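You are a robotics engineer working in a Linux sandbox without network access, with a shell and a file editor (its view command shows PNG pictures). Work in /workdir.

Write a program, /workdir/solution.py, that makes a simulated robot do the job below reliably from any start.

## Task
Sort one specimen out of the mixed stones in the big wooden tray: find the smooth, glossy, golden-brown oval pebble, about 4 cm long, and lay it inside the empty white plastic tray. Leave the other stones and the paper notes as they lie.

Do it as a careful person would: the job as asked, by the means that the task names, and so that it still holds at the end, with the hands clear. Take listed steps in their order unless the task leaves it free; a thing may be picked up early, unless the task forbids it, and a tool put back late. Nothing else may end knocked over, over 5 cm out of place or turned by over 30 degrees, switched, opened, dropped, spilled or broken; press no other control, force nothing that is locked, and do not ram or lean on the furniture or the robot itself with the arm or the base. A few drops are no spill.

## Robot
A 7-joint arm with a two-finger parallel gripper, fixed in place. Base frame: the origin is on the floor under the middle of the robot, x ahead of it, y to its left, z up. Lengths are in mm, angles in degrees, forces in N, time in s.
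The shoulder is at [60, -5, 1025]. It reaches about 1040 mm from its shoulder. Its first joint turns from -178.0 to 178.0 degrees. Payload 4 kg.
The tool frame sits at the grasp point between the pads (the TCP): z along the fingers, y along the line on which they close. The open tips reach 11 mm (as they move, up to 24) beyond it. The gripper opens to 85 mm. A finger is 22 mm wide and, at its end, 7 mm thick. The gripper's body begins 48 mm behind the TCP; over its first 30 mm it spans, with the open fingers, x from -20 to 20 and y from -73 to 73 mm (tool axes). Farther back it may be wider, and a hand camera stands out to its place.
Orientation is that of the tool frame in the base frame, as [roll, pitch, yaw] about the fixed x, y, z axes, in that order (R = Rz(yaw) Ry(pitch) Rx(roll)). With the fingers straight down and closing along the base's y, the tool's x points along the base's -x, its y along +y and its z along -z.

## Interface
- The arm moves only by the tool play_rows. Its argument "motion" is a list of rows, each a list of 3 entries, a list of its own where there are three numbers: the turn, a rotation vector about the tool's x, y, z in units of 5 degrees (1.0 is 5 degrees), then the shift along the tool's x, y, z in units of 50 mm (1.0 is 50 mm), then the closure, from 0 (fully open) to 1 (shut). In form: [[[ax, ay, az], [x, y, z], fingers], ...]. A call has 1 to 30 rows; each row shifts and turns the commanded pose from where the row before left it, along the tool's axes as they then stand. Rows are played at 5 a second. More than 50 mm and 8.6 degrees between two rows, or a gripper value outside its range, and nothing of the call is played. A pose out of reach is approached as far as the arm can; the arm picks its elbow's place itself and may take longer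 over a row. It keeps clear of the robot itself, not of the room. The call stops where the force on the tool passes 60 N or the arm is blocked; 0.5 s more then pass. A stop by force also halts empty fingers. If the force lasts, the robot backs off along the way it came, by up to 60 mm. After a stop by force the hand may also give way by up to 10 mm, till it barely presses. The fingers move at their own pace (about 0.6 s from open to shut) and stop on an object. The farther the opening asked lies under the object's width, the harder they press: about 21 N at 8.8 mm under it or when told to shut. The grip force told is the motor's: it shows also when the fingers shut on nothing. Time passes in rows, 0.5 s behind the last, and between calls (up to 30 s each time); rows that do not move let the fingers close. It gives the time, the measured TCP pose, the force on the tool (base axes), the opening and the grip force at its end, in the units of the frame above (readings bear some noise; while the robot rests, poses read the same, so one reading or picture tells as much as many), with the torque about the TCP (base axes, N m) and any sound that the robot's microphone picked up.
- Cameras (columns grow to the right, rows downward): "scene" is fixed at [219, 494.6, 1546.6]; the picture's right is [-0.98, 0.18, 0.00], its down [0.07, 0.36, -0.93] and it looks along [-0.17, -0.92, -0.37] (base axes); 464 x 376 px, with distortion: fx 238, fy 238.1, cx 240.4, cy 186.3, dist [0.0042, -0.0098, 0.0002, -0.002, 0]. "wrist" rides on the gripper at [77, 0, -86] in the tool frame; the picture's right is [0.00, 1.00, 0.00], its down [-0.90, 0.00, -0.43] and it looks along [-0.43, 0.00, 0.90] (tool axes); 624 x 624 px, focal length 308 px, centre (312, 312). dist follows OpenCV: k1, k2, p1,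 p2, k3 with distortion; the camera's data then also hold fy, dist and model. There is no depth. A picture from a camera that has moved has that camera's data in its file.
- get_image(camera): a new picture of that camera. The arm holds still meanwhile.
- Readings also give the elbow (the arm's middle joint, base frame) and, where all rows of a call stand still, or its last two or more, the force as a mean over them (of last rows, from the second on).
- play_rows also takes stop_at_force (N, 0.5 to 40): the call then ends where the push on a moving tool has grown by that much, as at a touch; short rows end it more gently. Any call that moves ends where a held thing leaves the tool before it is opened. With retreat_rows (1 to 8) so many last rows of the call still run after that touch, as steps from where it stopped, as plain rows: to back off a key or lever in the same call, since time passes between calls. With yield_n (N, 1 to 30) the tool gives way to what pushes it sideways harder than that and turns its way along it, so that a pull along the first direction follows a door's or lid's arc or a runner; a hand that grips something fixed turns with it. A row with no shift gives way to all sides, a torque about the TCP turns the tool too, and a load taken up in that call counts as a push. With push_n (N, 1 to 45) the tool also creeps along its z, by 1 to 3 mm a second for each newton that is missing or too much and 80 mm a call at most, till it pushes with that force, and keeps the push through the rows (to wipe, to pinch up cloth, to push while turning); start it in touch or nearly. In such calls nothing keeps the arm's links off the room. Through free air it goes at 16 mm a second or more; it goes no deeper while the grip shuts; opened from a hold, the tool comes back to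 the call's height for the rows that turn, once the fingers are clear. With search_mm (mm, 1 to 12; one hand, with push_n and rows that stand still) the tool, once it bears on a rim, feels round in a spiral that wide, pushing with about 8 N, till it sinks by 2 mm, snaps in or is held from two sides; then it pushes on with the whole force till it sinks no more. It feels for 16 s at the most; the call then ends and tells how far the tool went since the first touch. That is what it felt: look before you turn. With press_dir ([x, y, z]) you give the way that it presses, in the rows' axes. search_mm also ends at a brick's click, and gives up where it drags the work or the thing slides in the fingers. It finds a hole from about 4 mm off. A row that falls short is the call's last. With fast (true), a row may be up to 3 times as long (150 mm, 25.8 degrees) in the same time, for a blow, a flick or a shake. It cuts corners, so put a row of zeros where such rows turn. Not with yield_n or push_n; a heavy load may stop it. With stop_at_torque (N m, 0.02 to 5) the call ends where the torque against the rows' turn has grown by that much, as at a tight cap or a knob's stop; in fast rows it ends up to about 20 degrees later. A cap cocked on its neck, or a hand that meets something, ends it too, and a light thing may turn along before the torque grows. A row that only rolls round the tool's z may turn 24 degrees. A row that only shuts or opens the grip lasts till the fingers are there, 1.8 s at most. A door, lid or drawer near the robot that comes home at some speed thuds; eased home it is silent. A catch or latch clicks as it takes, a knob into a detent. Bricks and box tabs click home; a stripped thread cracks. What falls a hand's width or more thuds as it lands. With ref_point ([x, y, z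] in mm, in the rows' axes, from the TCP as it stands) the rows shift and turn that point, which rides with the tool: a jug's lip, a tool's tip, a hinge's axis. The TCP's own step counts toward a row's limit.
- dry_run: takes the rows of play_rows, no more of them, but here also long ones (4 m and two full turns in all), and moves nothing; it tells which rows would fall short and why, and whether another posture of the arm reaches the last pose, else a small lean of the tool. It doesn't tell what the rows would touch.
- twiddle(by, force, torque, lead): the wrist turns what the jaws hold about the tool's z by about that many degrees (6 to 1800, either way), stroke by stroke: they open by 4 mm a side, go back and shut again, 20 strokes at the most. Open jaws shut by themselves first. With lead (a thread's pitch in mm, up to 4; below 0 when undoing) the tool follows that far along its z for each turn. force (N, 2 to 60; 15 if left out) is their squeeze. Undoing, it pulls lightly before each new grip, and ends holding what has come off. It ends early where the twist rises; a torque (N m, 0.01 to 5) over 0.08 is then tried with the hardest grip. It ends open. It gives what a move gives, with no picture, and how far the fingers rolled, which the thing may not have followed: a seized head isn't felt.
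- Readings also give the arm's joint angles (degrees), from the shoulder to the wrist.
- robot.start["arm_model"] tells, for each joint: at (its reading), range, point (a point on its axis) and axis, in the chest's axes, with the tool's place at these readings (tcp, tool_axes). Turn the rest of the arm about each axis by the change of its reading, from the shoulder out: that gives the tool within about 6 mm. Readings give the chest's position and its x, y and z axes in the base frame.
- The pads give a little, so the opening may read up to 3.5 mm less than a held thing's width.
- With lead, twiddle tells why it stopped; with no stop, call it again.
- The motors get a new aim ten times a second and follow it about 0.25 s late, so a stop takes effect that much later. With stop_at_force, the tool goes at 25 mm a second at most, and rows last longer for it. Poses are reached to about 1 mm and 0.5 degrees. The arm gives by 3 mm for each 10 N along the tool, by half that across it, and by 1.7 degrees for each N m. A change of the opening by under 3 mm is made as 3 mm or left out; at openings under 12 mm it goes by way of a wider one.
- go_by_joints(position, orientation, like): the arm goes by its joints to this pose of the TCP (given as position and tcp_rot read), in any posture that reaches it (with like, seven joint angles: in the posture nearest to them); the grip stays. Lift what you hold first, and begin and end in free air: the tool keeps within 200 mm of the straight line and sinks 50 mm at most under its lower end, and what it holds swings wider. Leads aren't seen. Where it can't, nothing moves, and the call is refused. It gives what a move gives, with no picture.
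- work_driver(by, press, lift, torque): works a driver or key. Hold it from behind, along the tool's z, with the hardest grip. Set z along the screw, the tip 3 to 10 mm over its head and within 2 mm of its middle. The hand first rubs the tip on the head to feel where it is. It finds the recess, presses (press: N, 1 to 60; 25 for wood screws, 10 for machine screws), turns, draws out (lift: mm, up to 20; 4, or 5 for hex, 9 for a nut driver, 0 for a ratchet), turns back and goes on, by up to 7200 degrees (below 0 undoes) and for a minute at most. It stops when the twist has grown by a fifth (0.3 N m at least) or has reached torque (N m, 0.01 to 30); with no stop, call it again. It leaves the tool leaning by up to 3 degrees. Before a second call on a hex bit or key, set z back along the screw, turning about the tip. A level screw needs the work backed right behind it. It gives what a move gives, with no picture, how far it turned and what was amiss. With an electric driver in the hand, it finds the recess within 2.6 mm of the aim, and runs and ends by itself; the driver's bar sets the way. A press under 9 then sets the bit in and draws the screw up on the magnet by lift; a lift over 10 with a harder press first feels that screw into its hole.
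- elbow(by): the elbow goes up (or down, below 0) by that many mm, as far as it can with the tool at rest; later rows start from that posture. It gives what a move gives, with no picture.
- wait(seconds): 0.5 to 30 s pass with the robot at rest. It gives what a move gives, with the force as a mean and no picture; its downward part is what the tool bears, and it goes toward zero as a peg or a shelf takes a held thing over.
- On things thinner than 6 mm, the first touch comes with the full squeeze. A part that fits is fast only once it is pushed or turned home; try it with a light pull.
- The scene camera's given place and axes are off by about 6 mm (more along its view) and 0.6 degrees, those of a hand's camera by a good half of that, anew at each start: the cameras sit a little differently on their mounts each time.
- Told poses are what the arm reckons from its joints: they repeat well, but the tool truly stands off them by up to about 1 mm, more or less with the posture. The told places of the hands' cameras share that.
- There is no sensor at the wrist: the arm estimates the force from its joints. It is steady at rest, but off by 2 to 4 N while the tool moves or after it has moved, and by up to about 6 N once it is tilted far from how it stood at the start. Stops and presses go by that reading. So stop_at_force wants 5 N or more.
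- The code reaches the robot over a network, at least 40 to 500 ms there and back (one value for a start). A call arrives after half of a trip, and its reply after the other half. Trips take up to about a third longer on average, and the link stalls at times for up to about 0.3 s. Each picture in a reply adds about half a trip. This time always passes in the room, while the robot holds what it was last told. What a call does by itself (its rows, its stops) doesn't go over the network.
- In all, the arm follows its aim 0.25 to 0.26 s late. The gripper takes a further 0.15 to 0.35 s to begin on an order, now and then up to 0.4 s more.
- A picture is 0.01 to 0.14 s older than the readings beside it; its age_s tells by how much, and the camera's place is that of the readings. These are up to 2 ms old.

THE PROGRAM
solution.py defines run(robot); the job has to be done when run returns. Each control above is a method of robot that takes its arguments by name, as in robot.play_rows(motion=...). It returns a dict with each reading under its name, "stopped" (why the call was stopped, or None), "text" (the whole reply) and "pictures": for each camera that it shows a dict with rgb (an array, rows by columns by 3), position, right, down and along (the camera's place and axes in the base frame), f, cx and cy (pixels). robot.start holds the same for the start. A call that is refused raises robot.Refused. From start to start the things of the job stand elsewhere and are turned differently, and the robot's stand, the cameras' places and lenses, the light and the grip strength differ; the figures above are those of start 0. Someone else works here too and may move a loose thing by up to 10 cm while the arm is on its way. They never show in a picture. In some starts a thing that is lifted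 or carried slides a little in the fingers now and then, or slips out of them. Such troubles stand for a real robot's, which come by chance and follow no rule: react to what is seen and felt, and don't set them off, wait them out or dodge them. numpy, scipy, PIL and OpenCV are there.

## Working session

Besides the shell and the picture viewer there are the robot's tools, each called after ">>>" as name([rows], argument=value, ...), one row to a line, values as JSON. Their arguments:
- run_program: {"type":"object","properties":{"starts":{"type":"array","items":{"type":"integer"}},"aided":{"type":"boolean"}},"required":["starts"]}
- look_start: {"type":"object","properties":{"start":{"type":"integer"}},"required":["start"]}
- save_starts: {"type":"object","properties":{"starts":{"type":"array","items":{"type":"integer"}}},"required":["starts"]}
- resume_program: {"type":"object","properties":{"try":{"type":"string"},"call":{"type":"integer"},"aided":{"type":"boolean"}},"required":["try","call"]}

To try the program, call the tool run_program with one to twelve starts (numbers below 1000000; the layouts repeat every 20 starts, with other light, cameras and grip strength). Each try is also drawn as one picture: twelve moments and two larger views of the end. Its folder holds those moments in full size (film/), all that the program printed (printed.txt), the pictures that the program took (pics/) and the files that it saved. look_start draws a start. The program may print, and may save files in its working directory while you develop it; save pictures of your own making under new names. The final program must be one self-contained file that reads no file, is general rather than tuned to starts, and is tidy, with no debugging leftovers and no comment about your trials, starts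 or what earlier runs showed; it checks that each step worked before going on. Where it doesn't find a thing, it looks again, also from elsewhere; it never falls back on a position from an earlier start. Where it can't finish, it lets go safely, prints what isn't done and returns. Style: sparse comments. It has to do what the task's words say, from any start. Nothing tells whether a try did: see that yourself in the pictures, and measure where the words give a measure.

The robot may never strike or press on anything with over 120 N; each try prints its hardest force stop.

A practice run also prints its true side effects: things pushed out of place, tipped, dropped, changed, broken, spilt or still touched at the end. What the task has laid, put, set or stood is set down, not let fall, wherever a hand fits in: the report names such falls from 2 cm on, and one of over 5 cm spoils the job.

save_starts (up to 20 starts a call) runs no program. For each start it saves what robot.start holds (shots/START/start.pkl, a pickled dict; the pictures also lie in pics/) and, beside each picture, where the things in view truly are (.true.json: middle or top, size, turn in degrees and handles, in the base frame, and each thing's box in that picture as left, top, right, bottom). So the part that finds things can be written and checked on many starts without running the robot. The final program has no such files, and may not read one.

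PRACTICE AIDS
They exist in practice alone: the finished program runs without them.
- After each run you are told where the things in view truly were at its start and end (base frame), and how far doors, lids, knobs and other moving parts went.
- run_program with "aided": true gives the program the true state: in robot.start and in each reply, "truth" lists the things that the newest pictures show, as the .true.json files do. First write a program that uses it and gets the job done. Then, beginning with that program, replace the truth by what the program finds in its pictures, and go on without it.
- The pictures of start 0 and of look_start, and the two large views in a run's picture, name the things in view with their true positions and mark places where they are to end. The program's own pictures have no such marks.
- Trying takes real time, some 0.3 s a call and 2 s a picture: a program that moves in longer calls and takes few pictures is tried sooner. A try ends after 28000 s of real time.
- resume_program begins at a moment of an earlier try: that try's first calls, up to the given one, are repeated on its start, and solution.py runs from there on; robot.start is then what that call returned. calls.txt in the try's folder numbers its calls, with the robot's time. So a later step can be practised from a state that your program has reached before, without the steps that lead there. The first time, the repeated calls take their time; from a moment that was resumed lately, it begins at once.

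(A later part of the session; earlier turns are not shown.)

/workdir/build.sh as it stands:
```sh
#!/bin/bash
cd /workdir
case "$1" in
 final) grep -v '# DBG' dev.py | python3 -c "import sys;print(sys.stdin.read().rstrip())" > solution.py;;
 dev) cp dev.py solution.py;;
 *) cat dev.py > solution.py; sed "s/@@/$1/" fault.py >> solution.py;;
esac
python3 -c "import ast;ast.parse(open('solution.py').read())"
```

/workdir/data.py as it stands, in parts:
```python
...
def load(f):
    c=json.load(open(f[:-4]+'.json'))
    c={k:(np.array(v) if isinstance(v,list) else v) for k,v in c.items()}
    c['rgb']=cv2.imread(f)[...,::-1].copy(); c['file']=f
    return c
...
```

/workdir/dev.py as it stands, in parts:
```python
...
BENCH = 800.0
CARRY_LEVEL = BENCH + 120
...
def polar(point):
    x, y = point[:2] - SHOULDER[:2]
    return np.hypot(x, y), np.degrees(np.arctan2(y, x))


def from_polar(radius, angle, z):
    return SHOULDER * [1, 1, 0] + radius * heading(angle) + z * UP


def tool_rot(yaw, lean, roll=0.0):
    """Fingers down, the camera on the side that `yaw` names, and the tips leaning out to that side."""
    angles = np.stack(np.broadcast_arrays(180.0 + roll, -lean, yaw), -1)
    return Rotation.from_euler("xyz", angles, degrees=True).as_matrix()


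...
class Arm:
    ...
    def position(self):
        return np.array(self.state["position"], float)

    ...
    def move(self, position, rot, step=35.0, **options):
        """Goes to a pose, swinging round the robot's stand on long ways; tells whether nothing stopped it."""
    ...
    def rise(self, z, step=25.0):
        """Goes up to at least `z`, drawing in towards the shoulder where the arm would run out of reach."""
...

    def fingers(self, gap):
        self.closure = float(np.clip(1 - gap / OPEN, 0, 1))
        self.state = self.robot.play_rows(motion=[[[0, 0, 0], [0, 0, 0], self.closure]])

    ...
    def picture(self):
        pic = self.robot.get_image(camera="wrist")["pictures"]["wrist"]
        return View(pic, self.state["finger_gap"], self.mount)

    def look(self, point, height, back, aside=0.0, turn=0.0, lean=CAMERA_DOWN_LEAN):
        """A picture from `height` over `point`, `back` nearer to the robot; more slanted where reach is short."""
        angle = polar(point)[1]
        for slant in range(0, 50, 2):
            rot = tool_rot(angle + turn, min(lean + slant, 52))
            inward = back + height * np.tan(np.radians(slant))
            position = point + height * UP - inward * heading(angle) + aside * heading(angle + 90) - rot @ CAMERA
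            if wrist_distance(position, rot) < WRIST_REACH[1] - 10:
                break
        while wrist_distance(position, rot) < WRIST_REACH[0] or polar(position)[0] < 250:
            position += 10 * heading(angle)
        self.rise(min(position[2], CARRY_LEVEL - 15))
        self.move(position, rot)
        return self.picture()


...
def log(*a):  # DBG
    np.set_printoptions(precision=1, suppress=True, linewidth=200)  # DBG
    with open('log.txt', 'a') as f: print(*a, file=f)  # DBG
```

>>> run_program(starts=[471638])

```text
start 471638: the program ran to its end; ended at 189 s after 94 calls; force stops 0; side effects: none; picture: runs/017_start471638/film.png
truly, at the start (base frame, mm): tumbled carnelian middle [231.0, -673.0, 820.0], turned -180.0 degrees; wash tray top [57.0, -399.0, 804.0], turned -166.0 degrees; white plastic tray middle [57.0, -399.0, 812.0], turned -166.0 degrees; peach stilbite on basalt middle [232.0, -568.0, 820.0], turned -180.0 degrees; red agate geode middle [305.0, -565.0, 819.0], turned 180.0 degrees; green stilbite note middle [234.0, -562.0, 808.0], its own corners [[264.0, -540.0, 808.0], [206.0, -539.0, 808.0], [217.0, -591.0, 808.0], [255.0, -588.0, 808.0]], 100% lying open; narrow geode half middle [332.0, -576.0, 817.0], turned 180.0 degrees; bismuth crystal middle [156.0, -572.0, 816.0], turned 180.0 degrees; green bismuth note middle [170.0, -574.0, 808.0], its own corners [[193.0, -551.0, 809.0], [151.0, -546.0, 808.0], [143.0, -598.0, 808.0], [198.0, -596.0, 808.0]], 100% lying open; dark blue dyed geode half middle [399.0, -561.0, 817.0], turned 180.0 degrees; big amethyst cluster middle [77.0, -562.0, 829.0], turned -180.0 degrees
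truly, at the end (base frame, mm): tumbled carnelian middle [231.0, -673.0, 820.0], turned -180.0 degrees; wash tray top [57.0, -399.0, 804.0], turned -166.0 degrees; white magnesite slab middle [175.0, -633.0, 815.0], turned 180.0 degrees; green magnesite note middle [181.0, -623.0, 808.0], its own corners [[203.0, -593.0, 809.0], [156.0, -600.0, 808.0], [148.0, -640.0, 808.0], [207.0, -649.0, 808.0]], 100% lying open; alabaster slab middle [170.0, -609.0, 814.0], turned 180.0 degrees; peach stilbite on basalt middle [232.0, -568.0, 820.0], turned -180.0 degrees; green agate note middle [266.0, -639.0, 810.0], its own corners [[284.0, -608.0, 808.0], [242.0, -616.0, 808.0], [228.0, -653.0, 808.0], [291.0, -661.0, 819.0]], 100% lying open; blue agate slice middle [265.0, -614.0, 811.0], turned -180.0 degrees; long pink dolomite middle [144.0, -668.0, 816.0], turned 180.0 degrees; orange baryte cluster middle [163.0, -702.0, 826.0], turned 180.0 degrees; green stilbite note middle [234.0, -562.0, 808.0], its own corners [[264.0, -540.0, 808.0], [206.0, -539.0, 808.0], [217.0, -591.0, 808.0], [255.0, -588.0, 808.0]], 100% lying open; bismuth crystal middle [156.0, -572.0, 816.0], turned 180.0 degrees; green bismuth note middle [170.0, -574.0, 808.0], its own corners [[193.0, -551.0, 809.0], [151.0, -546.0, 808.0], [143.0, -598.0, 808.0], [198.0, -596.0, 808.0]], 100% lying open; pink obsidian note middle [274.0, -685.0, 808.0], its own corners [[297.0, -657.0, 808.0], [244.0, -666.0, 808.0], [247.0, -705.0, 808.0], [295.0, -714.0, 808.0]], 100% lying open; snowflake obsidian middle [286.0, -687.0, 814.0], turned -180.0 degrees; green baryte note middle [147.0, -695.0, 808.0], its own corners [[169.0, -667.0, 808.0], [123.0, -674.0, 808.0], [122.0, -715.0, 808.0], [169.0,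 -723.0, 808.0]], 100% lying open
Not done, the pebble is not known to lie in the white tray: the pebble could not be taken and carried safely
```

```bash
cd /workdir && cut -c1-700 runs/017_start471638/log.txt | head -50
```

```text
move [  91.5 -270.7 1129.2] [-0.  -0.4 -0.2] None [-24.3, -32.1, 24.8, 115.2, 28.5, 73.8, -38.3] 
move [  56.3 -255.3 1044.2] [-0.3  1.3 -0.1] None [-30.3, -34.1, 26.4, 131.2, 33.2, 62.0, -46.6] 
tray Tray(centre=array([  54.2, -397.8,  825. ]), yaw=12) Tray(centre=array([  58.2, -397.8,  825. ]), yaw=12)
move [ 135.2 -638.1 1079.2] [-0.7 -0.7  0.1] None [63.7, -38.1, 118.7, 70.2, 43.1, 65.9, -24.9] 
move [ 210.8 -584.6  911.6] [ 0.5 -0.4  0.9] None [80.0, -32.2, 150.5, 114.2, 116.9, 13.3, -108.2] 
move [ 155.5 -625.6  919.9] [-0.5  0.4  0.2] None [81.1, -37.6, 170.8, 84.8, 157.2, -40.7, -117.6] 
move [ 279.  -593.5  919.9] [-68.3 -20.8  -0.8] None [97.1, -33.4, 176.5, 92.6, 174.1, -26.2, -166.8] t: 22.9 | position: [210.7, -614.3, 919.1] | tcp_rot: [-179.4, -28.3, -72.1] | wrist_force: [-0.5, -0.2, 0.6] | torque: [0.06, -0.02, 0.21] | finger_gap: 85.2 | gripper_force: 0.0 | joint angles: [97.1, -33.4, 176.5, 92.6, 174.1, -26.2, -166.8] | elbow: [105.9, -227.1, 1376.0] | out of reach, approached as far as the arm can: row 5 (row 5: joint 3, 5 at its end (1 is at the shoulder); short by 15.0 mm and 7.0 degre
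move [ 222.2 -628.7  923.4] [-7.9  6.6 -2.1] None [97.1, -35.2, 176.5, 87.2, 174.3, -32.7, -168.6] t: 24.8 | position: [214.3, -622.1, 921.3] | tcp_rot: [-177.8, -25.5, -73.7] | wrist_force: [-1.1, 0.4, -0.8] | torque: [-0.21, -0.06, 0.35] | finger_gap: 85.2 | gripper_force: 0.0 | joint angles: [97.1, -35.2, 176.5, 87.2, 174.3, -32.7, -168.6] | elbow: [108.2, -237.9, 1369.1] | out of reach, approached as far as the arm can: row 2 (row 2: joint 3, 5 at its end (1 is at the shoulder); short by 11.0 mm and 5.0 degr
measure [ 233.3 -671.4  817. ] [ 231.1 -672.   819. ] 1.010718075884536 [1.1 1.1 1.1 1.1] [-0.8 -0.1  3.3  0.1  0.2 -0.2]
plan [ 231.  -672.3  819.3] 0 {'cost': 1.1, 'turn': 67.5, 'lean': -3.0, 'roll': 0.0, 'side': 0.0, 'raised': 0.0, 'depth': 8.5, 'offx': 0.9, 'intr': -1.6, 'brush': 0.0, 'width': 30.0}
move [ 231.  -669.5  920. ] [-10.1  25.    0.3] None [95.5, -46.2, 173.8, 61.7, 176.5, -61.3, -138.1] t: 31.9 | position: [220.9, -644.5, 920.3] | tcp_rot: [178.6, -13.3, -39.9] | wrist_force: [0.3, -0.1, 0.7] | torque: [-0.02, 0.14, 0.3] | finger_gap: 41.5 | gripper_force: 0.0 | joint angles: [95.5, -46.2, 173.8, 61.7, 176.5, -61.3, -138.1] | elbow: [106.9, -300.1, 1316.0] | out of reach, approached as far as the arm can: row 6 (row 6: joint 3, 5 at its end (1 is at the shoulder); short by 3.0 mm and 4.0 degrees) | 
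move [ 231.7 -672.4  873.6] [-9.1 21.4 34.6] None [95.7, -50.1, 173.8, 55.5, 176.5, -66.5, -129.8] t: 33.2 | position: [222.6, -651.0, 908.2] | tcp_rot: [179.2, -11.3, -31.6] | wrist_force: [0.3, 0.4, 2.8] | torque: [-0.15, 0.04, 0.19] | finger_gap: 41.5 | gripper_force: 0.1 | joint angles: [95.7, -50.1, 173.8, 55.5, 176.5, -66.5, -129.8] | elbow: [110.0, -318.9, 1294.9] | out of reach, approached as far as the arm can: row 2 (row 2: joint 3, 5 at its end (1 is at the shoulder); short by 5.0 mm and 4.0 degrees) | 
move [ 222.6 -651.   920. ] [ 0.1  0.3 -0.2] None [95.7, -49.5, 173.8, 54.6, 176.5, -68.0, -130.1] 
move [ 182.9 -493.4 1079.2] [-0.2 -7.  -7.4] None [95.4, -11.2, 176.4, 94.5, 175.0, -49.8, -169.7] t: 42.3 | position: [182.7, -500.4, 1071.8] | tcp_rot: [-178.6, -24.9, -73.7] | wrist_force: [1.0, -2.1, 0.9] | torque: [0.28, 0.12, 0.33] | finger_gap: 84.9 | gripper_force: 0.0 | joint angles: [95.4, -11.2, 176.4, 94.5, 175.0, -49.8, -169.7] | elbow: [86.0, -80.0, 1437.9] | out of reach, approached as far as the arm can: row 7 (row 7: joint 3, 5 at its end (1 is at the shoulder); short by 11.0 mm and 3.0 degrees)
move [ 208.4 -587.1  911.6] [-0.  -1.3  0.6] None [95.6, -29.6, 173.0, 113.3, 171.0, 5.1, -166.7] 
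move [ 153.  -627.8  919.9] [-0.3  0.4 -0.2] None [72.6, -39.4, 156.4, 84.8, 172.2, -38.6, -129.0] 
move [ 276.6 -596.3  919.9] [-68.1 -20.4  -0.4] None [96.9, -33.7, 176.5, 92.0, 174.2, -26.7, -167.1] t: 51.3 | position: [208.5, -616.7, 919.5] | tcp_rot: [-179.3, -28.1, -72.5] | wrist_force: [0.3, 1.7, -0.6] | torque: [-0.16, -0.03, 0.14] | finger_gap: 84.9 | gripper_force: 0.0 | joint angles: [96.9, -33.7, 176.5, 92.0, 174.2, -26.7, -167.1] | elbow: [106.1, -229.1, 1374.9] | out of reach, approached as far as the arm can: row 5 (row 5: joint 3, 5 at its end (1 is at the shoulder); short by 15.0 mm and 7.0 degre
move [ 219.7 -631.2  923.4] [-8.3  7.6 -2.6] None [96.8, -35.4, 176.5, 87.0, 174.1, -32.9, -168.6] t: 53.3 | position: [211.4, -623.6, 920.8] | tcp_rot: [-177.6, -25.4, -74.2] | wrist_force: [0.6, 2.4, -0.2] | torque: [-0.27, 0.07, 0.14] | finger_gap: 84.9 | gripper_force: 0.0 | joint angles: [96.8, -35.4, 176.5, 87.0, 174.1, -32.9, -168.6] | elbow: [107.0, -240.1, 1368.0] | out of reach, approached as far as the arm can: row 2 (row 2: joint 3, 5 at its end (1 is at the shoulder); short by 11.0 mm and 5.0 degree
measure [ 230.6 -674.   817. ] [ 231.3 -672.6  819. ] 1.0076987856420914 [1.1 1.1 1.1 1.1] [-0.9 -0.4  3.5  0.2  0.1 -0.2]
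plan [ 231.2 -672.6  819.1] 0 {'cost': 1.8, 'turn': 90.0, 'lean': 0.0, 'roll': 0.0, 'side': 0.0, 'raised': 0.0, 'depth': 8.9, 'offx': 2.3, 'intr': -1.3, 'brush': 0.2, 'width': 30.6}
move [ 231.2 -672.6  920. ] [-6.4 15.5  0.2] None [96.1, -51.9, 174.0, 49.4, 176.5, -72.2, -110.8] t: 61.3 | position: [224.8, -657.1, 920.2] | tcp_rot: [176.8, -9.9, -11.9] | wrist_force: [-0.3, 0.5, 1.8] | torque: [-0.03, 0.03, 0.13] | finger_gap: 42.5 | gripper_force: 0.1 | joint angles: [96.1, -51.9, 174.0, 49.4, 176.5, -72.2, -110.8] | elbow: [113.1, -327.1, 1284.8] | out of reach, approached as far as the arm can: row 10 (row 10: joint 3, 5 at its end (1 is at the shoulder); short by 5.0 mm and 8.0 degrees
move [ 231.2 -672.6  872.9] [-5.5 11.2 33.4] None [96.0, -55.1, 173.7, 45.3, 176.5, -75.1, -102.4] t: 62.6 | position: [225.7, -661.4, 906.3] | tcp_rot: [177.3, -9.4, -3.5] | wrist_force: [1.5, 0.9, 1.2] | torque: [-0.21, 0.29, 0.23] | finger_gap: 42.5 | gripper_force: 0.2 | joint angles: [96.0, -55.1, 173.7, 45.3, 176.5, -75.1, -102.4] | elbow: [114.1, -341.2, 1266.0] | out of reach, approached as far as the arm can: row 2 (row 2: joint 3, 5 at its end (1 is at the shoulder); short by 5.0 mm and 4.0 degrees) | jo
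move [ 225.7 -661.4  920. ] [ 0.   0.8 -0.3] None [96.1, -54.5, 173.8, 44.0, 176.5, -77.0, -102.7] 
move [ 185.9 -503.9 1079.2] [-0.  -6.9 -6.8] None [95.7, -12.5, 176.5, 92.9, 175.1, -50.0, -168.8] t: 72.9 | position: [185.9, -510.8, 1072.4] | tcp_rot: [-179.1, -25.2, -72.5] | wrist_force: [0.2, -0.8, 0.0] | torque: [0.09, 0.21, 0.28] | finger_gap: 85.2 | gripper_force: 0.0 | joint angles: [95.7, -12.5, 176.5, 92.9, 175.1, -50.0, -168.8] | elbow: [87.0, -88.0, 1435.9] | out of reach, approached as far as the arm can: row 11 (row 11: joint 3, 5 at its end (1 is at the shoulder); short by 10.0 mm and 4.0 degree
move [ 209.4 -587.5  911.6] [ 0.4 -0.3  0.3] None [94.3, -29.7, 171.0, 113.3, 160.1, 5.1, -155.4] 
move [ 154.  -628.3  919.9] [-0.1 -0.4 -0.7] None [75.1, -39.0, 160.6, 84.5, 167.5, -39.1, -125.5] 
move [ 277.6 -596.6  919.9] [-68.7 -20.2  -0.2] None [96.6, -33.7, 176.5, 92.1, 173.0, -26.7, -165.5] t: 82.1 | position: [208.9, -616.8, 919.7] | tcp_rot: [-179.0, -28.2, -72.2] | wrist_force: [-1.4, -0.3, 0.1] | torque: [0.02, -0.11, 0.38] | finger_gap: 85.2 | gripper_force: 0.0 | joint angles: [96.6, -33.7, 176.5, 92.1, 173.0, -26.7, -165.5] | elbow: [105.0, -228.9, 1375.1] | out of reach, approached as far as the arm can: row 5 (row 5: joint 3, 5 at its end (1 is at the shoulder); short by 15.0 mm and 7.0 degre
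move [ 220.7 -631.6  923.4] [-7.6  7.3 -2.5] None [96.9, -35.5, 176.5, 86.7, 174.0, -32.9, -168.6] t: 84.2 | position: [213.1, -624.3, 920.9] | tcp_rot: [-177.5, -25.4, -74.2] | wrist_force: [-2.5, 0.9, -0.6] | torque: [-0.09, -0.26, 0.27] | finger_gap: 85.2 | gripper_force: 0.0 | joint angles: [96.9, -35.5, 176.5, 86.7, 174.0, -32.9, -168.6] | elbow: [107.0, -240.1, 1366.9] | out of reach, approached as far as the arm can: row 2 (row 2: joint 3, 5 at its end (1 is at the shoulder); short by 12.0 mm and 5.0 degr
measure [ 231.7 -674.4  817. ] [ 231.4 -673.   818.9] 1.0073573377224245 [1.1 1.1 1.1 1.1] [-0.9 -0.6  3.9  0.2  0.2 -0.2]
plan [ 231.2 -672.7  819.6] 0 {'cost': 2.1, 'turn': 45.0, 'lean': 0.0, 'roll': 0.0, 'side': 0.0, 'raised': 1.5, 'depth': 7.8, 'offx': 3.2, 'intr': -2.7, 'brush': 0.1, 'width': 31.5}
move [ 231.2 -672.7  920. ] [-10.6  24.8   0. ] None [95.5, -45.7, 174.0, 63.1, 176.5, -59.0, -149.4] t: 91.3 | position: [220.6, -647.9, 920.0] | tcp_rot: [-179.6, -14.4, -51.6] | wrist_force: [0.5, 1.3, 0.5] | torque: [-0.16, 0.21, 0.3] | finger_gap: 44.0 | gripper_force: 0.1 | joint angles: [95.5, -45.7, 174.0, 63.1, 176.5, -59.0, -149.4] | elbow: [107.0, -296.9, 1318.9] | out of reach, approached as far as the arm can: row 5 (row 5: joint 3, 5 at its end (1 is at the shoulder); short by 8.0 mm and 7.0 degrees) | 
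move [ 231.2 -672.7  874.8] [-8.7 19.  34. ] None [95.8, -49.5, 174.0, 56.7, 176.5, -64.7, -144.0] t: 92.8 | position: [222.5, -653.7, 908.8] | tcp_rot: [-178.8, -11.9, -46.1] | wrist_force: [0.6, 1.3, 0.4] | torque: [-0.22, 0.17, 0.23] | finger_gap: 44.0 | gripper_force: 0.0 | joint angles: [95.8, -49.5, 174.0, 56.7, 176.5, -64.7, -144.0] | elbow: [110.0, -316.0, 1298.1] | out of reach, approached as far as the arm can: row 2 (row 2: joint 3, 5 at its end (1 is at the shoulder); short by 13.0 mm and 7.0 degrees
move [ 222.5 -653.7  920. ] [-0.1 -0.1 -0.2] None [95.8, -49.1, 174.1, 55.7, 176.5, -66.2, -144.2] 
move [ 183.  -496.1 1079.2] [-0.6 -7.  -7.6] None [95.2, -11.3, 176.4, 94.7, 174.8, -49.2, -170.4] t: 102.8 | position: [182.4, -503.1, 1071.6] | tcp_rot: [-178.3, -25.4, -74.7] | wrist_force: [0.6, 0.1, -1.9] | torque: [-0.16, 0.03, 0.22] | finger_gap: 84.9 | gripper_force: 0.1 | joint angles: [95.2, -11.3, 176.4, 94.7, 174.8, -49.2, -170.4] | elbow: [85.0, -79.9, 1436.8] | out of reach, approached as far as the arm can: row 7 (row 7: joint 3, 5 at its end (1 is at the shoulder); short by 11.0 mm and 3.0 degree
move [ 209.3 -588.8  911.6] [0.1 0.4 0. ] None [95.9, -29.7, 173.3, 113.0, 171.5, 4.5, -167.1] 
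move [ 153.8 -629.6  919.9] [-0.2 -0.3 -0.6] None [72.6, -39.7, 156.2, 84.4, 172.4, -38.6, -129.2] 
move [ 277.5 -598.   919.9] [-68.2 -20.4  -0.2] None [97.0, -33.8, 176.5, 91.7, 174.5, -26.8, -167.4] t: 112.1 | position: [209.3, -618.4, 919.7] | tcp_rot: [-179.4, -28.2, -72.4] | wrist_force: [-0.3, 1.1, -0.6] | torque: [-0.11, 0.03, 0.29] | finger_gap: 84.9 | gripper_force: 0.1 | joint angles: [97.0, -33.8, 176.5, 91.7, 174.5, -26.8, -167.4] | elbow: [106.1, -230.0, 1374.9] | out of reach, approached as far as the arm can: row 5 (row 5: joint 3, 5 at its end (1 is at the shoulder); short by 15.0 mm and 7.0 degr
move [ 220.6 -632.9  923.4] [-8.2  7.7 -2.7] None [96.8, -35.5, 176.5, 86.9, 174.2, -32.6, -168.7] t: 114.1 | position: [212.4, -625.2, 920.7] | tcp_rot: [-177.6, -25.6, -74.2] | wrist_force: [-0.8, 2.6, -1.0] | torque: [-0.47, 0.04, 0.2] | finger_gap: 84.9 | gripper_force: 0.1 | joint angles: [96.8, -35.5, 176.5, 86.9, 174.2, -32.6, -168.7] | elbow: [106.8, -239.9, 1367.0] | out of reach, approached as far as the arm can: row 2 (row 2: joint 3, 5 at its end (1 is at the shoulder); short by 11.0 mm and 5.0 degre
measure [ 231.5 -675.7  817. ] [ 231.3 -672.6  820.3] 0.6429062430624635 [1.1 1.1 1.1 1.1] [-1.  -0.7  4.3  0.2  0.1 -0.2]
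plan [ 231.4 -672.6  820.2] 0 {'cost': 1.5, 'turn': -15.0, 'lean': 0.0, 'roll': 3.0, 'side': 0.0, 'raised': 0.0, 'depth': 8.0, 'offx': 0.2, 'intr': -1.5, 'brush': 0.3, 'width': 37.0}
move [ 230.6 -672.6  920. ] [-16.3  37.7   0.4] None [96.6, -38.9, 176.4, 78.3, 174.4, -42.6, -172.0] t: 121.7 | position: [214.3, -634.9, 920.4] | tcp_rot: [-175.2, -20.7, -77.4] | wrist_force: [-0.5, 1.1, 0.3] | torque: [-0.06, -0.1, 0.36] | finger_gap: 48.7 | gripper_force: 0.0 | joint angles: [96.6, -38.9, 176.4, 78.3, 174.4, -42.6, -172.0] | elbow: [108.1, -260.0, 1351.9] | out of reach, approached as far as the arm can: row 2 (row 2: joint 3, 5 at its end (1 is at the shoulder); short by 11.0 mm and 7.0 degre
move [ 228.5 -672.6  874.6] [-12.7  30.7  36.7] None [96.5, -42.5, 176.5, 71.9, 174.3, -49.3, -174.8] t: 123.0 | position: [215.8, -641.9, 911.3] | tcp_rot: [-173.6, -16.6, -80.1] | wrist_force: [0.8, 0.0, 0.6] | torque: [-0.03, 0.14, 0.39] | finger_gap: 48.7 | gripper_force: 0.0 | joint angles: [96.5, -42.5, 176.5, 71.9, 174.3, -49.3, -174.8] | elbow: [109.8, -280.2, 1335.0] | out of reach, approached as far as the arm can: row 2 (row 2: joint 3, 5, 7 at its end (1 is at the shoulder); short by 13.0 mm and 6.0 deg
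move [ 215.8 -641.9  920. ] [-0.2  0.7  0.6] None [96.5, -41.8, 176.5, 71.4, 174.4, -50.4, -175.0] 
move [ 177.2 -484.1 1079.2] [ 12.6 -59.6 -60.3] None [95.3, -20.4, 176.2, 91.2, 174.8, -46.1, -172.7] t: 131.6 | position: [189.8, -543.7, 1018.9] | tcp_rot: [-176.3, -22.7, -77.8] | wrist_force: [-1.4, -0.1, -1.1] | torque: [-0.03, -0.29, 0.28] | finger_gap: 84.9 | gripper_force: 0.0 | joint angles: [95.3, -20.4, 176.2, 91.2, 174.8, -46.1, -172.7] | elbow: [92.0, -143.9, 1419.2] | out of reach, approached as far as the arm can: row 5 (row 5: joint 3, 5, 7 at its end (1 is at the shoulder); short by 21.0 mm and 2.0
move [ 209.5 -588.   911.6] [ 0.6  0.2 -0.8] None [96.3, -29.8, 173.7, 112.9, 172.3, 4.3, -168.2] 
move [ 154.1 -628.8  919.9] [-0.1 -0.3  0.2] None [73.3, -39.3, 157.5, 84.5, 170.8, -38.7, -127.8] 
move [ 277.7 -597.1  919.9] [-68.6 -20.7  -0.6] None [96.9, -33.8, 176.5, 91.8, 174.3, -26.7, -166.9] t: 140.7 | position: [209.1, -617.8, 919.3] | tcp_rot: [-179.5, -28.2, -72.2] | wrist_force: [1.1, 1.6, 1.0] | torque: [-0.2, 0.27, 0.16] | finger_gap: 84.9 | gripper_force: 0.1 | joint angles: [96.9, -33.8, 176.5, 91.8, 174.3, -26.7, -166.9] | elbow: [106.1, -230.1, 1374.9] | out of reach, approached as far as the arm can: row 5 (row 5: joint 3, 5 at its end (1 is at the shoulder); short by 15.0 mm and 7.0 degrees
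move [ 220.8 -632.1  923.4] [-7.9  7.5 -2. ] None [96.9, -35.4, 176.5, 87.0, 174.1, -32.5, -168.2] t: 142.6 | position: [212.9, -624.6, 921.4] | tcp_rot: [-177.8, -25.7, -73.7] | wrist_force: [0.9, 2.4, 0.2] | torque: [-0.42, 0.24, 0.3] | finger_gap: 84.9 | gripper_force: 0.1 | joint angles: [96.9, -35.4, 176.5, 87.0, 174.1, -32.5, -168.2] | elbow: [107.0, -240.0, 1367.9] | out of reach, approached as far as the arm can: row 2 (row 2: joint 3, 5 at its end (1 is at the shoulder); short by 11.0 mm and 5.0 degrees
measure [ 231.8 -674.9  817. ] [ 231.2 -672.7  818. ] 0.5606411114069929 [1.1 1.1 1.1 1.1] [-0.9 -0.4  4.4  0.2  0.1 -0.2]
plan [ 231.3 -672.5  819. ] 0 {'cost': 2.7, 'turn': 15.0, 'lean': 0.0, 'roll': 3.0, 'side': 0.0, 'raised': 0.0, 'depth': 7.9, 'offx': 3.1, 'intr': -1.0, 'brush': 0.5, 'width': 35.2}
```

```bash
cd /workdir && ls; ls shots | head -50; python3 - <<'E'
import pickle,glob,numpy as np
np.set_printoptions(precision=2,suppress=True,linewidth=200)
fs=sorted(glob.glob('shots/*/start.pkl'),key=lambda f:int(f.split('/')[1]))
s=pickle.load(open(fs[0],'rb'))
print(s.keys())
import pprint; pprint.pprint(s['arm_model'])
for f in fs:
    s=pickle.load(open(f,'rb'))
    print(f, s['joint angles'] if 'joint angles' in s else None, s['position'], s['tcp_rot'], s.get('chest axes'), s.get('chest position'), s['arm_model']['joints'][1]['point'] if 'joints' in s['arm_model'] else '')
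E
```

```text
aided1.py
aided2.py
build.sh
c.pkl
data.py
dev.py
fault.py
mont.py
pics
runs
sets.pkl
shots
solution.py
start0
t1.py
t10.py
t11.py
t12.py
t13.py
t14.py
t15.py
t2.py
t3.py
t4.py
t5.py
t6.py
t7.py
t8.py
t9.py
v
vis.py
0
1
10
11
12
13
14
15
16
17
18
19
2
3
4
5
6
7
8
9
dict_keys(['stopped', 'text', 't', 'position', 'tcp_rot', 'wrist_force', 'torque', 'finger_gap', 'gripper_force', 'joint angles', 'elbow', 'chest position', 'chest axes', 'pictures', 'arm_model'])
{'at': [-1.78, 13.93, 35.78, 84.8, -8.1, 83.81, -142.55],
 'axis': [[0.0, 0.0, 1.0],
          [0.0311, 0.9995, 0.0],
          [-0.2407, 0.0075, -0.9706],
          [0.5925, 0.7932, -0.1408],
          [-0.7874, 0.6071, 0.1066],
          [0.6105, 0.792, -0.0008],
          [-0.0005, 0.0014, 1.0]],
 'point': [[60.0, 0.0, -128.4],
           [59.8, -5.4, 0.0],
           [110.3, -13.3, 204.2],
           [164.7, -9.8, 407.5],
           [332.6, -131.3, 384.4],
           [416.1, -195.5, 373.1],
           [416.3, -195.6, 205.6]],
 'range': [[-175.0, 175.0],
           [-126.0, 126.0],
           [-175.0, 175.0],
           [2.0, 145.0],
           [-175.0, 175.0],
           [-117.0, 117.0],
           [-175.0, 175.0]],
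 'slides': [False, False, False, False, False, False, False],
 'tcp': [416.4, -195.8, 63.6],
 'tool_axes': [[-1.0, 0.0031, -0.0005],
               [0.0031, 1.0, -0.0014],
               [0.0005, -0.0014, -1.0]]}
shots/0/start.pkl [-1.8, 13.9, 35.8, 84.8, -8.1, 83.8, -142.6] [416.4, -195.9, 1088.4] [-179.9, 0.0, 179.8] [[1.0, -0.0004, 0.0], [0.0004, 1.0, 0.0], [0.0, 0.0, 1.0]] [0.1, -0.1, 1024.9] 
shots/1/start.pkl [-115.1, 11.6, 0.8, 83.6, -0.1, 84.7, -64.1] [-111.9, -359.2, 1098.4] [180.0, 0.0, 180.0] [[1.0, -0.0004, 0.0], [0.0004, 1.0, 0.0], [0.0, 0.0, 1.0]] [0.1, -0.1, 1024.8] 
shots/2/start.pkl [-62.9, 18.7, 23.6, 78.9, -7.4, 83.9, -93.9] [144.9, -436.6, 1078.7] [180.0, 0.0, 179.9] [[1.0, -0.0004, 0.0], [0.0004, 1.0, 0.0], [0.0, 0.0, 1.0]] [0.2, -0.1, 1024.8] 
shots/3/start.pkl [-38.5, 15.8, 26.2, 80.1, -6.9, 85.7, -115.7] [289.5, -357.4, 1095.4] [180.0, 0.0, 179.9] [[1.0, -0.0004, 0.0], [0.0004, 1.0, 0.0], [0.0, 0.0, 1.0]] [0.1, -0.0, 1024.8] 
shots/4/start.pkl [-18.2, 13.5, 26.0, 76.8, -5.9, 91.0, -136.5] [387.0, -248.8, 1129.4] [-180.0, 0.1, -180.0] [[1.0, -0.0004, 0.0], [0.0004, 1.0, 0.0], [0.0, 0.0, 1.0]] [-0.2, 0.1, 1024.9] 
shots/5/start.pkl [-66.3, 12.1, 1.0, 87.7, -0.2, 80.2, -112.7] [216.3, -365.9, 1073.0] [-180.0, 0.0, -180.0] [[1.0, 0.0, 0.0], [0.0, 1.0, 0.0], [0.0, 0.0, 1.0]] [0.0, -0.0, 1024.9] 
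shots/6/start.pkl [-96.0, 21.9, 23.2, 76.1, -8.5, 83.6, -61.4] [-106.8, -435.4, 1069.0] [180.0, 0.0, 180.0] [[1.0, -0.0004, 0.0], [0.0004, 1.0, 0.0], [0.0, 0.0, 1.0]] [-0.1, -0.1, 1024.9] 
shots/7/start.pkl [-23.1, 25.9, 20.6, 72.5, -8.8, 83.1, -137.0] [461.7, -286.4, 1054.6] [-179.9, 0.0, -179.9] [[1.0, -0.0004, 0.0], [0.0004, 1.0, 0.0], [0.0, 0.0, 1.0]] [0.0, -0.1, 1024.7] 
shots/8/start.pkl [-48.9, 8.7, 1.0, 80.7, -0.2, 90.6, -130.1] [305.8, -286.9, 1134.5] [179.9, 0.0, 180.0] [[1.0, 0.0, 0.0], [0.0, 1.0, 0.0], [0.0, 0.0, 1.0]] [0.0, -0.0, 1024.8] 
shots/9/start.pkl [5.2, 12.7, 31.5, 79.4, -6.6, 89.8, -154.3] [441.7, -128.5, 1123.2] [180.0, 0.0, 180.0] [[1.0, -0.0004, 0.0], [0.0004, 1.0, 0.0], [0.0, 0.0, 1.0]] [0.1, 0.0, 1024.7] 
shots/10/start.pkl [-102.3, 9.7, 2.3, 80.6, -0.4, 89.6, -75.5] [-33.0, -374.9, 1128.4] [-179.8, 0.0, 179.9] [[1.0, -0.0004, 0.0], [0.0004, 1.0, 0.0], [0.0, 0.0, 1.0]] [0.1, -0.0, 1024.8] 
shots/11/start.pkl [-94.0, 23.7, 24.0, 78.1, -9.7, 80.0, -62.1] [-96.5, -448.0, 1044.3] [-179.9, 0.0, 180.0] [[1.0, 0.0, 0.0], [0.0, 1.0, 0.0], [0.0, 0.0, 1.0]] [-0.0, -0.3, 1024.9] 
shots/12/start.pkl [-130.4, 14.9, 0.0, 90.2, 0.0, 74.8, -49.6] [-206.2, -314.9, 1039.9] [-179.9, 0.0, 180.0] [[1.0, -0.0004, 0.0], [0.0004, 1.0, 0.0], [0.0, 0.0, 1.0]] [0.1, 0.1, 1024.7] 
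shots/13/start.pkl [-56.2, 12.3, 3.3, 89.6, -0.8, 78.1, -120.5] [267.8, -339.4, 1061.2] [180.0, 0.0, -180.0] [[1.0, 0.0, 0.0], [0.0, 1.0, 0.0], [0.0, 0.0, 1.0]] [-0.2, 0.2, 1024.8] 
shots/14/start.pkl [-49.2, 15.2, -0.2, 86.6, 0.0, 78.2, -131.0] [335.2, -314.7, 1056.9] [180.0, 0.0, 180.0] [[1.0, -0.0004, 0.0], [0.0004, 1.0, 0.0], [0.0, 0.0, 1.0]] [0.2, 0.1, 1024.8] 
shots/15/start.pkl [-117.1, 11.8, 0.6, 82.1, -0.1, 86.1, -62.3] [-124.1, -354.6, 1105.9] [180.0, 0.0, -180.0] [[1.0, -0.0004, 0.0], [0.0004, 1.0, 0.0], [0.0, 0.0, 1.0]] [0.0, -0.0, 1025.0] 
shots/16/start.pkl [-5.2, 27.1, 36.3, 74.2, -15.7, 83.6, -139.9] [496.7, -220.7, 1051.0] [-180.0, 0.0, 179.9] [[1.0, -0.0004, 0.0], [0.0004, 1.0, 0.0], [0.0, 0.0, 1.0]] [-0.1, -0.1, 1024.8] 
shots/17/start.pkl [-88.2, 21.1, 17.0, 75.9, -6.0, 83.9, -75.3] [-14.0, -456.6, 1073.0] [179.9, 0.0, 179.9] [[1.0, -0.0004, 0.0], [0.0004, 1.0, 0.0], [0.0, 0.0, 1.0]] [0.1, 0.0, 1024.8] 
shots/18/start.pkl [-79.0, 18.5, 1.3, 80.5, -0.4, 80.9, -99.6] [138.9, -437.8, 1064.9] [-179.9, 0.0, -179.9] [[1.0, -0.0004, 0.0], [0.0004, 1.0, 0.0], [0.0, 0.0, 1.0]] [0.0, 0.0, 1024.7] 
shots/19/start.pkl [-89.5, 7.8, 0.0, 84.6, 0.0, 87.6, -90.5] [64.3, -371.0, 1119.0] [-180.0, 0.0, -180.0] [[1.0, -0.0004, 0.0], [0.0004, 1.0, 0.0], [0.0, 0.0, 1.0]] [0.1, 0.0, 1025.0] 
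```

```bash
cd /workdir && cp dev.py dev_v16.py && python3 - <<'E'
s=open('dev.py').read()
s=s.replace('''    def fingers(self, gap):
''','''    def unwind(self):
        """Turns an arm whose upper or lower part has rolled over back to its plain posture, high over the bench."""
        if np.abs(self.state["joint angles"])[[2, 4]].max() < 100:
            return
        angle = polar(self.position)[1]
        high = from_polar(520, angle, BENCH + 320)
        self.rise(CARRY_LEVEL)
        self.move(high, tool_rot(angle, 0.0))
        self.state = self.robot.go_by_joints(position=high.tolist(), orientation=[180.0, 0.0, angle],
                                             like=[angle, 25.0, 0.0, 65.0, 0.0, 90.0, 0.0])
        log('unwind', self.state['text'])  # DBG

    def fingers(self, gap):
''')
s=s.replace('''        self.rise(min(position[2], CARRY_LEVEL - 15))
        self.move(position, rot)
        return self.picture()
''','''        self.unwind()
        self.rise(min(position[2], CARRY_LEVEL - 15))
        self.move(position, rot)
        return self.picture()
''')
open('dev.py','w').write(s)
E
./build.sh dev
```

```text
(no output)
```

>>> run_program(starts=[471638])

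```text
start 471638: the program ran to its end; ended at 82 s after 36 calls; force stops 0; side effects: none; picture: runs/018_start471638/film.png
truly, at the start (base frame, mm): tumbled carnelian middle [231.0, -673.0, 820.0], turned -180.0 degrees; wash tray top [57.0, -399.0, 804.0], turned -166.0 degrees; white plastic tray middle [57.0, -399.0, 812.0], turned -166.0 degrees; peach stilbite on basalt middle [232.0, -568.0, 820.0], turned -180.0 degrees; red agate geode middle [305.0, -565.0, 819.0], turned 180.0 degrees; green stilbite note middle [234.0, -562.0, 808.0], its own corners [[264.0, -540.0, 808.0], [206.0, -539.0, 808.0], [217.0, -591.0, 808.0], [255.0, -588.0, 808.0]], 100% lying open; narrow geode half middle [332.0, -576.0, 817.0], turned 180.0 degrees; bismuth crystal middle [156.0, -572.0, 816.0], turned 180.0 degrees; green bismuth note middle [170.0, -574.0, 808.0], its own corners [[193.0, -551.0, 809.0], [151.0, -546.0, 808.0], [143.0, -598.0, 808.0], [198.0, -596.0, 808.0]], 100% lying open; dark blue dyed geode half middle [399.0, -561.0, 817.0], turned 180.0 degrees; big amethyst cluster middle [77.0, -562.0, 829.0], turned -180.0 degrees
truly, at the end (base frame, mm): tumbled carnelian middle [58.0, -398.0, 815.0], turned -180.0 degrees; wash tray top [57.0, -399.0, 804.0], turned -166.0 degrees; white plastic tray middle [57.0, -399.0, 812.0], turned -166.0 degrees; big amethyst cluster middle [77.0, -562.0, 829.0], turned -180.0 degrees; bismuth crystal middle [156.0, -572.0, 816.0], turned 180.0 degrees; green bismuth note middle [170.0, -574.0, 808.0], its own corners [[193.0, -551.0, 809.0], [151.0, -546.0, 808.0], [143.0, -598.0, 808.0], [198.0, -596.0, 808.0]], 100% lying open; pale amethyst middle [59.0, -609.0, 829.0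], turned 180.0 degrees; long dark amethyst middle [109.0, -605.0, 824.0], turned -180.0 degrees; peach stilbite on basalt middle [232.0, -568.0, 820.0], turned -180.0 degrees; green stilbite note middle [234.0, -562.0, 808.0], its own corners [[264.0, -540.0, 808.0], [206.0, -539.0, 808.0], [217.0, -591.0, 808.0], [255.0, -588.0, 808.0]], 100% lying open; alabaster slab middle [170.0, -609.0, 814.0], turned 180.0 degrees; porcelain streak plate middle [-120.0, -590.0, 803.0], turned -180.0 degrees; green magnesite note middle [181.0, -623.0, 808.0], its own corners [[203.0, -593.0, 809.0], [156.0, -600.0, 808.0], [148.0, -640.0, 808.0], [207.0, -649.0, 808.0]], 100% lying open; white magnesite slab middle [175.0, -633.0, 815.0], turned 180.0 degrees; red agate geode middle [305.0, -565.0, 819.0], turned 180.0 degrees; grey and purple jasper middle [72.0, -669.0, 822.0], turned 180.0 degrees
The pebble lies in the white tray.
```

```bash
cd /workdir && cut -c1-600 runs/018_start471638/log.txt | head -50; cat runs/018_start471638/calls.txt | sed -n 6,18p
```

```text
move [  91.5 -270.7 1129.2] [0.3 0.2 0.2] None [-24.2, -32.1, 24.9, 115.0, 28.3, 74.0, -38.2] 
move [  56.3 -255.3 1044.2] [-0.7  0.5 -0.4] None [-30.2, -34.0, 26.6, 131.2, 33.4, 61.9, -46.6] 
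tray Tray(centre=array([  54.2, -397.8,  825. ]), yaw=12) Tray(centre=array([  58.2, -397.8,  825. ]), yaw=12)
move [ 135.2 -638.1 1079.2] [-1.7 -0.7 -0. ] None [63.9, -38.3, 118.9, 69.6, 43.0, 66.6, -24.5] 
move [ 119.9 -521.5 1120. ] [0.7 0.5 0.4] None [68.8, -38.0, 119.1, 54.6, 33.6, 101.5, -19.0] 
unwind t: 23.3
position: [119.7, -521.7, 1120.4]
tcp_rot: [179.9, 0.1, -83.6]
wrist_force: [0.6, -0.3, 1.0]
torque: [0.17, 0.1, 0.19]
finger_gap: 85.2
gripper_force: 0.0
joint angles: [-78.4, 30.6, 11.1, 51.8, -5.5, 98.1, 3.6]
elbow: [98.1, -212.0, 1387.0]
chest position: [0.3, 0.3, 1024.8]
chest axes: [[1.0, 0.0, 0.0], [0.0, 1.0, 0.0], [0.0, 0.0, 1.0]]
move [ 210.8 -584.6  911.6] [ 0.9 -0.4  0.4] None [-77.4, 29.4, -2.4, 113.2, -11.9, -4.7, 12.7] 
move [ 155.5 -625.6  919.9] [-0.5  0.3 -1. ] None [-110.4, 42.3, -34.0, 83.7, 5.3, 37.8, 39.3] 
move [ 279.  -593.5  919.9] [ 0.  -0.9  0.8] None [-47.1, 38.4, 22.4, 85.0, 8.7, 38.2, -49.1] 
move [ 222.2 -628.7  923.4] [ 1.9  1.  -1.6] None [-77.6, 37.6, -3.2, 81.0, 2.3, 39.3, -1.4] 
measure [ 233.3 -671.4  817. ] [ 230.2 -672.9  819.4] 0.4956598971463818 [1.1 1.1 1.1 1.1] [ 0.1 -0.3  3.9  0.1  0.1 -0.3]
plan [ 230.2 -672.6  819.6] 0 {'cost': 1.0, 'turn': 75.0, 'lean': 0.0, 'roll': 0.0, 'side': 0.0, 'raised': 0.0, 'depth': 8.8, 'offx': 0.0, 'intr': -1.8, 'brush': 0.0, 'width': 29.7}
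move [ 230.2 -672.6  920. ] [-0.9 -0.8 -0.2] None [-78.4, 66.1, -17.5, 19.1, 16.2, 95.8, 72.1] 
move [ 230.2 -672.6  873.4] [-0.3  1.   0.5] None [-79.5, 65.6, -17.4, 28.9, 16.1, 86.8, 70.5] 
hover [-0.3  1.   0.5] [(np.float32(0.95), array([-1., -1.,  0.]))]
move [ 229.7 -673.8  839.4] [-0.1 -0.8  0.2] None [-80.3, 67.0, -17.4, 32.3, 15.8, 81.9, 70.3] 
move [ 229.7 -673.8  833.4] [ 0.2  1.  -0.3] None [-79.9, 67.2, -17.0, 33.0, 16.1, 81.2, 69.8] 
down [ 229.7 -673.8  833.4] [ 0.2  1.  -0.3] None
grip 30.1 38.6 29.72407629890385
move [ 229.6 -673.2  873.3] [ 0.3 -0.7  0.6] None [-79.5, 66.3, -17.1, 27.4, 15.4, 87.6, 71.0] 
move [ 229.9 -673.9  920. ] [-0.3  1.1 -0.7] None [-78.8, 65.3, -16.9, 21.0, 14.9, 94.3, 72.1] 
move [  13.2 -396.7  920. ] [ 0.  -0.   0.5] None [-114.4, 22.8, -23.7, 105.4, 11.2, 54.3, 85.1] 
carry Tray(centre=array([  58.2, -397.8,  825. ]), yaw=12) Tray(centre=array([  56.2, -399.8,  825. ]), yaw=12) 30.1
move [  57.2 -398.2  869.2] [-0.6 -0.6 -0.4] None [-106.0, 27.4, -21.6, 110.1, 14.5, 45.1, 75.6] 
white 0.476473769605192 1.0
move [  57.2 -398.2  841.2] [ 0.3  0.3 -0.4] None [-104.7, 30.3, -20.0, 112.0, 16.1, 40.5, 74.0] 
move [  57.2 -398.2  814.2] [ 0.   0.4 15.2] stopped in row 8: the force on the tool changed by as much as was asked; the commanded pose now lies on the row's line, as far along as the tool got [-104.0, 31.6, -19.3, 112.7, 16.8, 38.5, 73.4] t: 71.3 | position: [57.2, -397.8, 829.4] | tcp_rot: [180.0, 0.4, -0.7] | wrist_force: [1.1, -0.4, -0.5] | torque: [0.14, 0.04, 0.27] | finger_gap: 30.1 | gripper_force: 39.6 | joint angles: [-104.0, 31.6, -19.3, 112.7, 16.8, 38.5, 73.4] | elbow: [1.0, -210.9, 1384.2] | joints allow a turn about the tool's z of: [330.0, -150.0] | chest position: [0.3, 0.3, 
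set [  57.2 -398.2  829.2] [0.  0.4 0.2] stopped in row 8: the force on the tool changed by as much as was asked; the commanded pose now lies on the row's line, as far along as the tool got 30.1
move [  57.1 -398.   869.4] [-0.3  0.3  0.2] None [-105.8, 27.1, -21.2, 110.2, 14.1, 45.1, 76.0] 
move [  56.8 -397.7  920. ] [-0.2 -0.2  0.3] None [-107.2, 22.3, -22.6, 106.0, 10.9, 53.7, 78.8] 
move [  57.9 -306.3 1019.2] [-0.1  0.8 -0.1] None [-120.2, -16.9, -20.7, 130.2, -14.6, 40.8, 17.5] 
final Tray(centre=array([  57.2, -398.8,  825. ]), yaw=12) [(np.float32(1.1853992), array([  58.2, -397.8,  815.5]))]
6 12.3 s get_image
7 15.6 s play_rows
8 23.3 s go_by_joints
9 26.1 s play_rows
10 26.5 s get_image
11 28.6 s play_rows
12 29.1 s get_image
13 32.0 s play_rows
14 32.4 s get_image
15 35.3 s play_rows
16 35.8 s get_image
17 46.5 s play_rows
18 48.3 s play_rows
```

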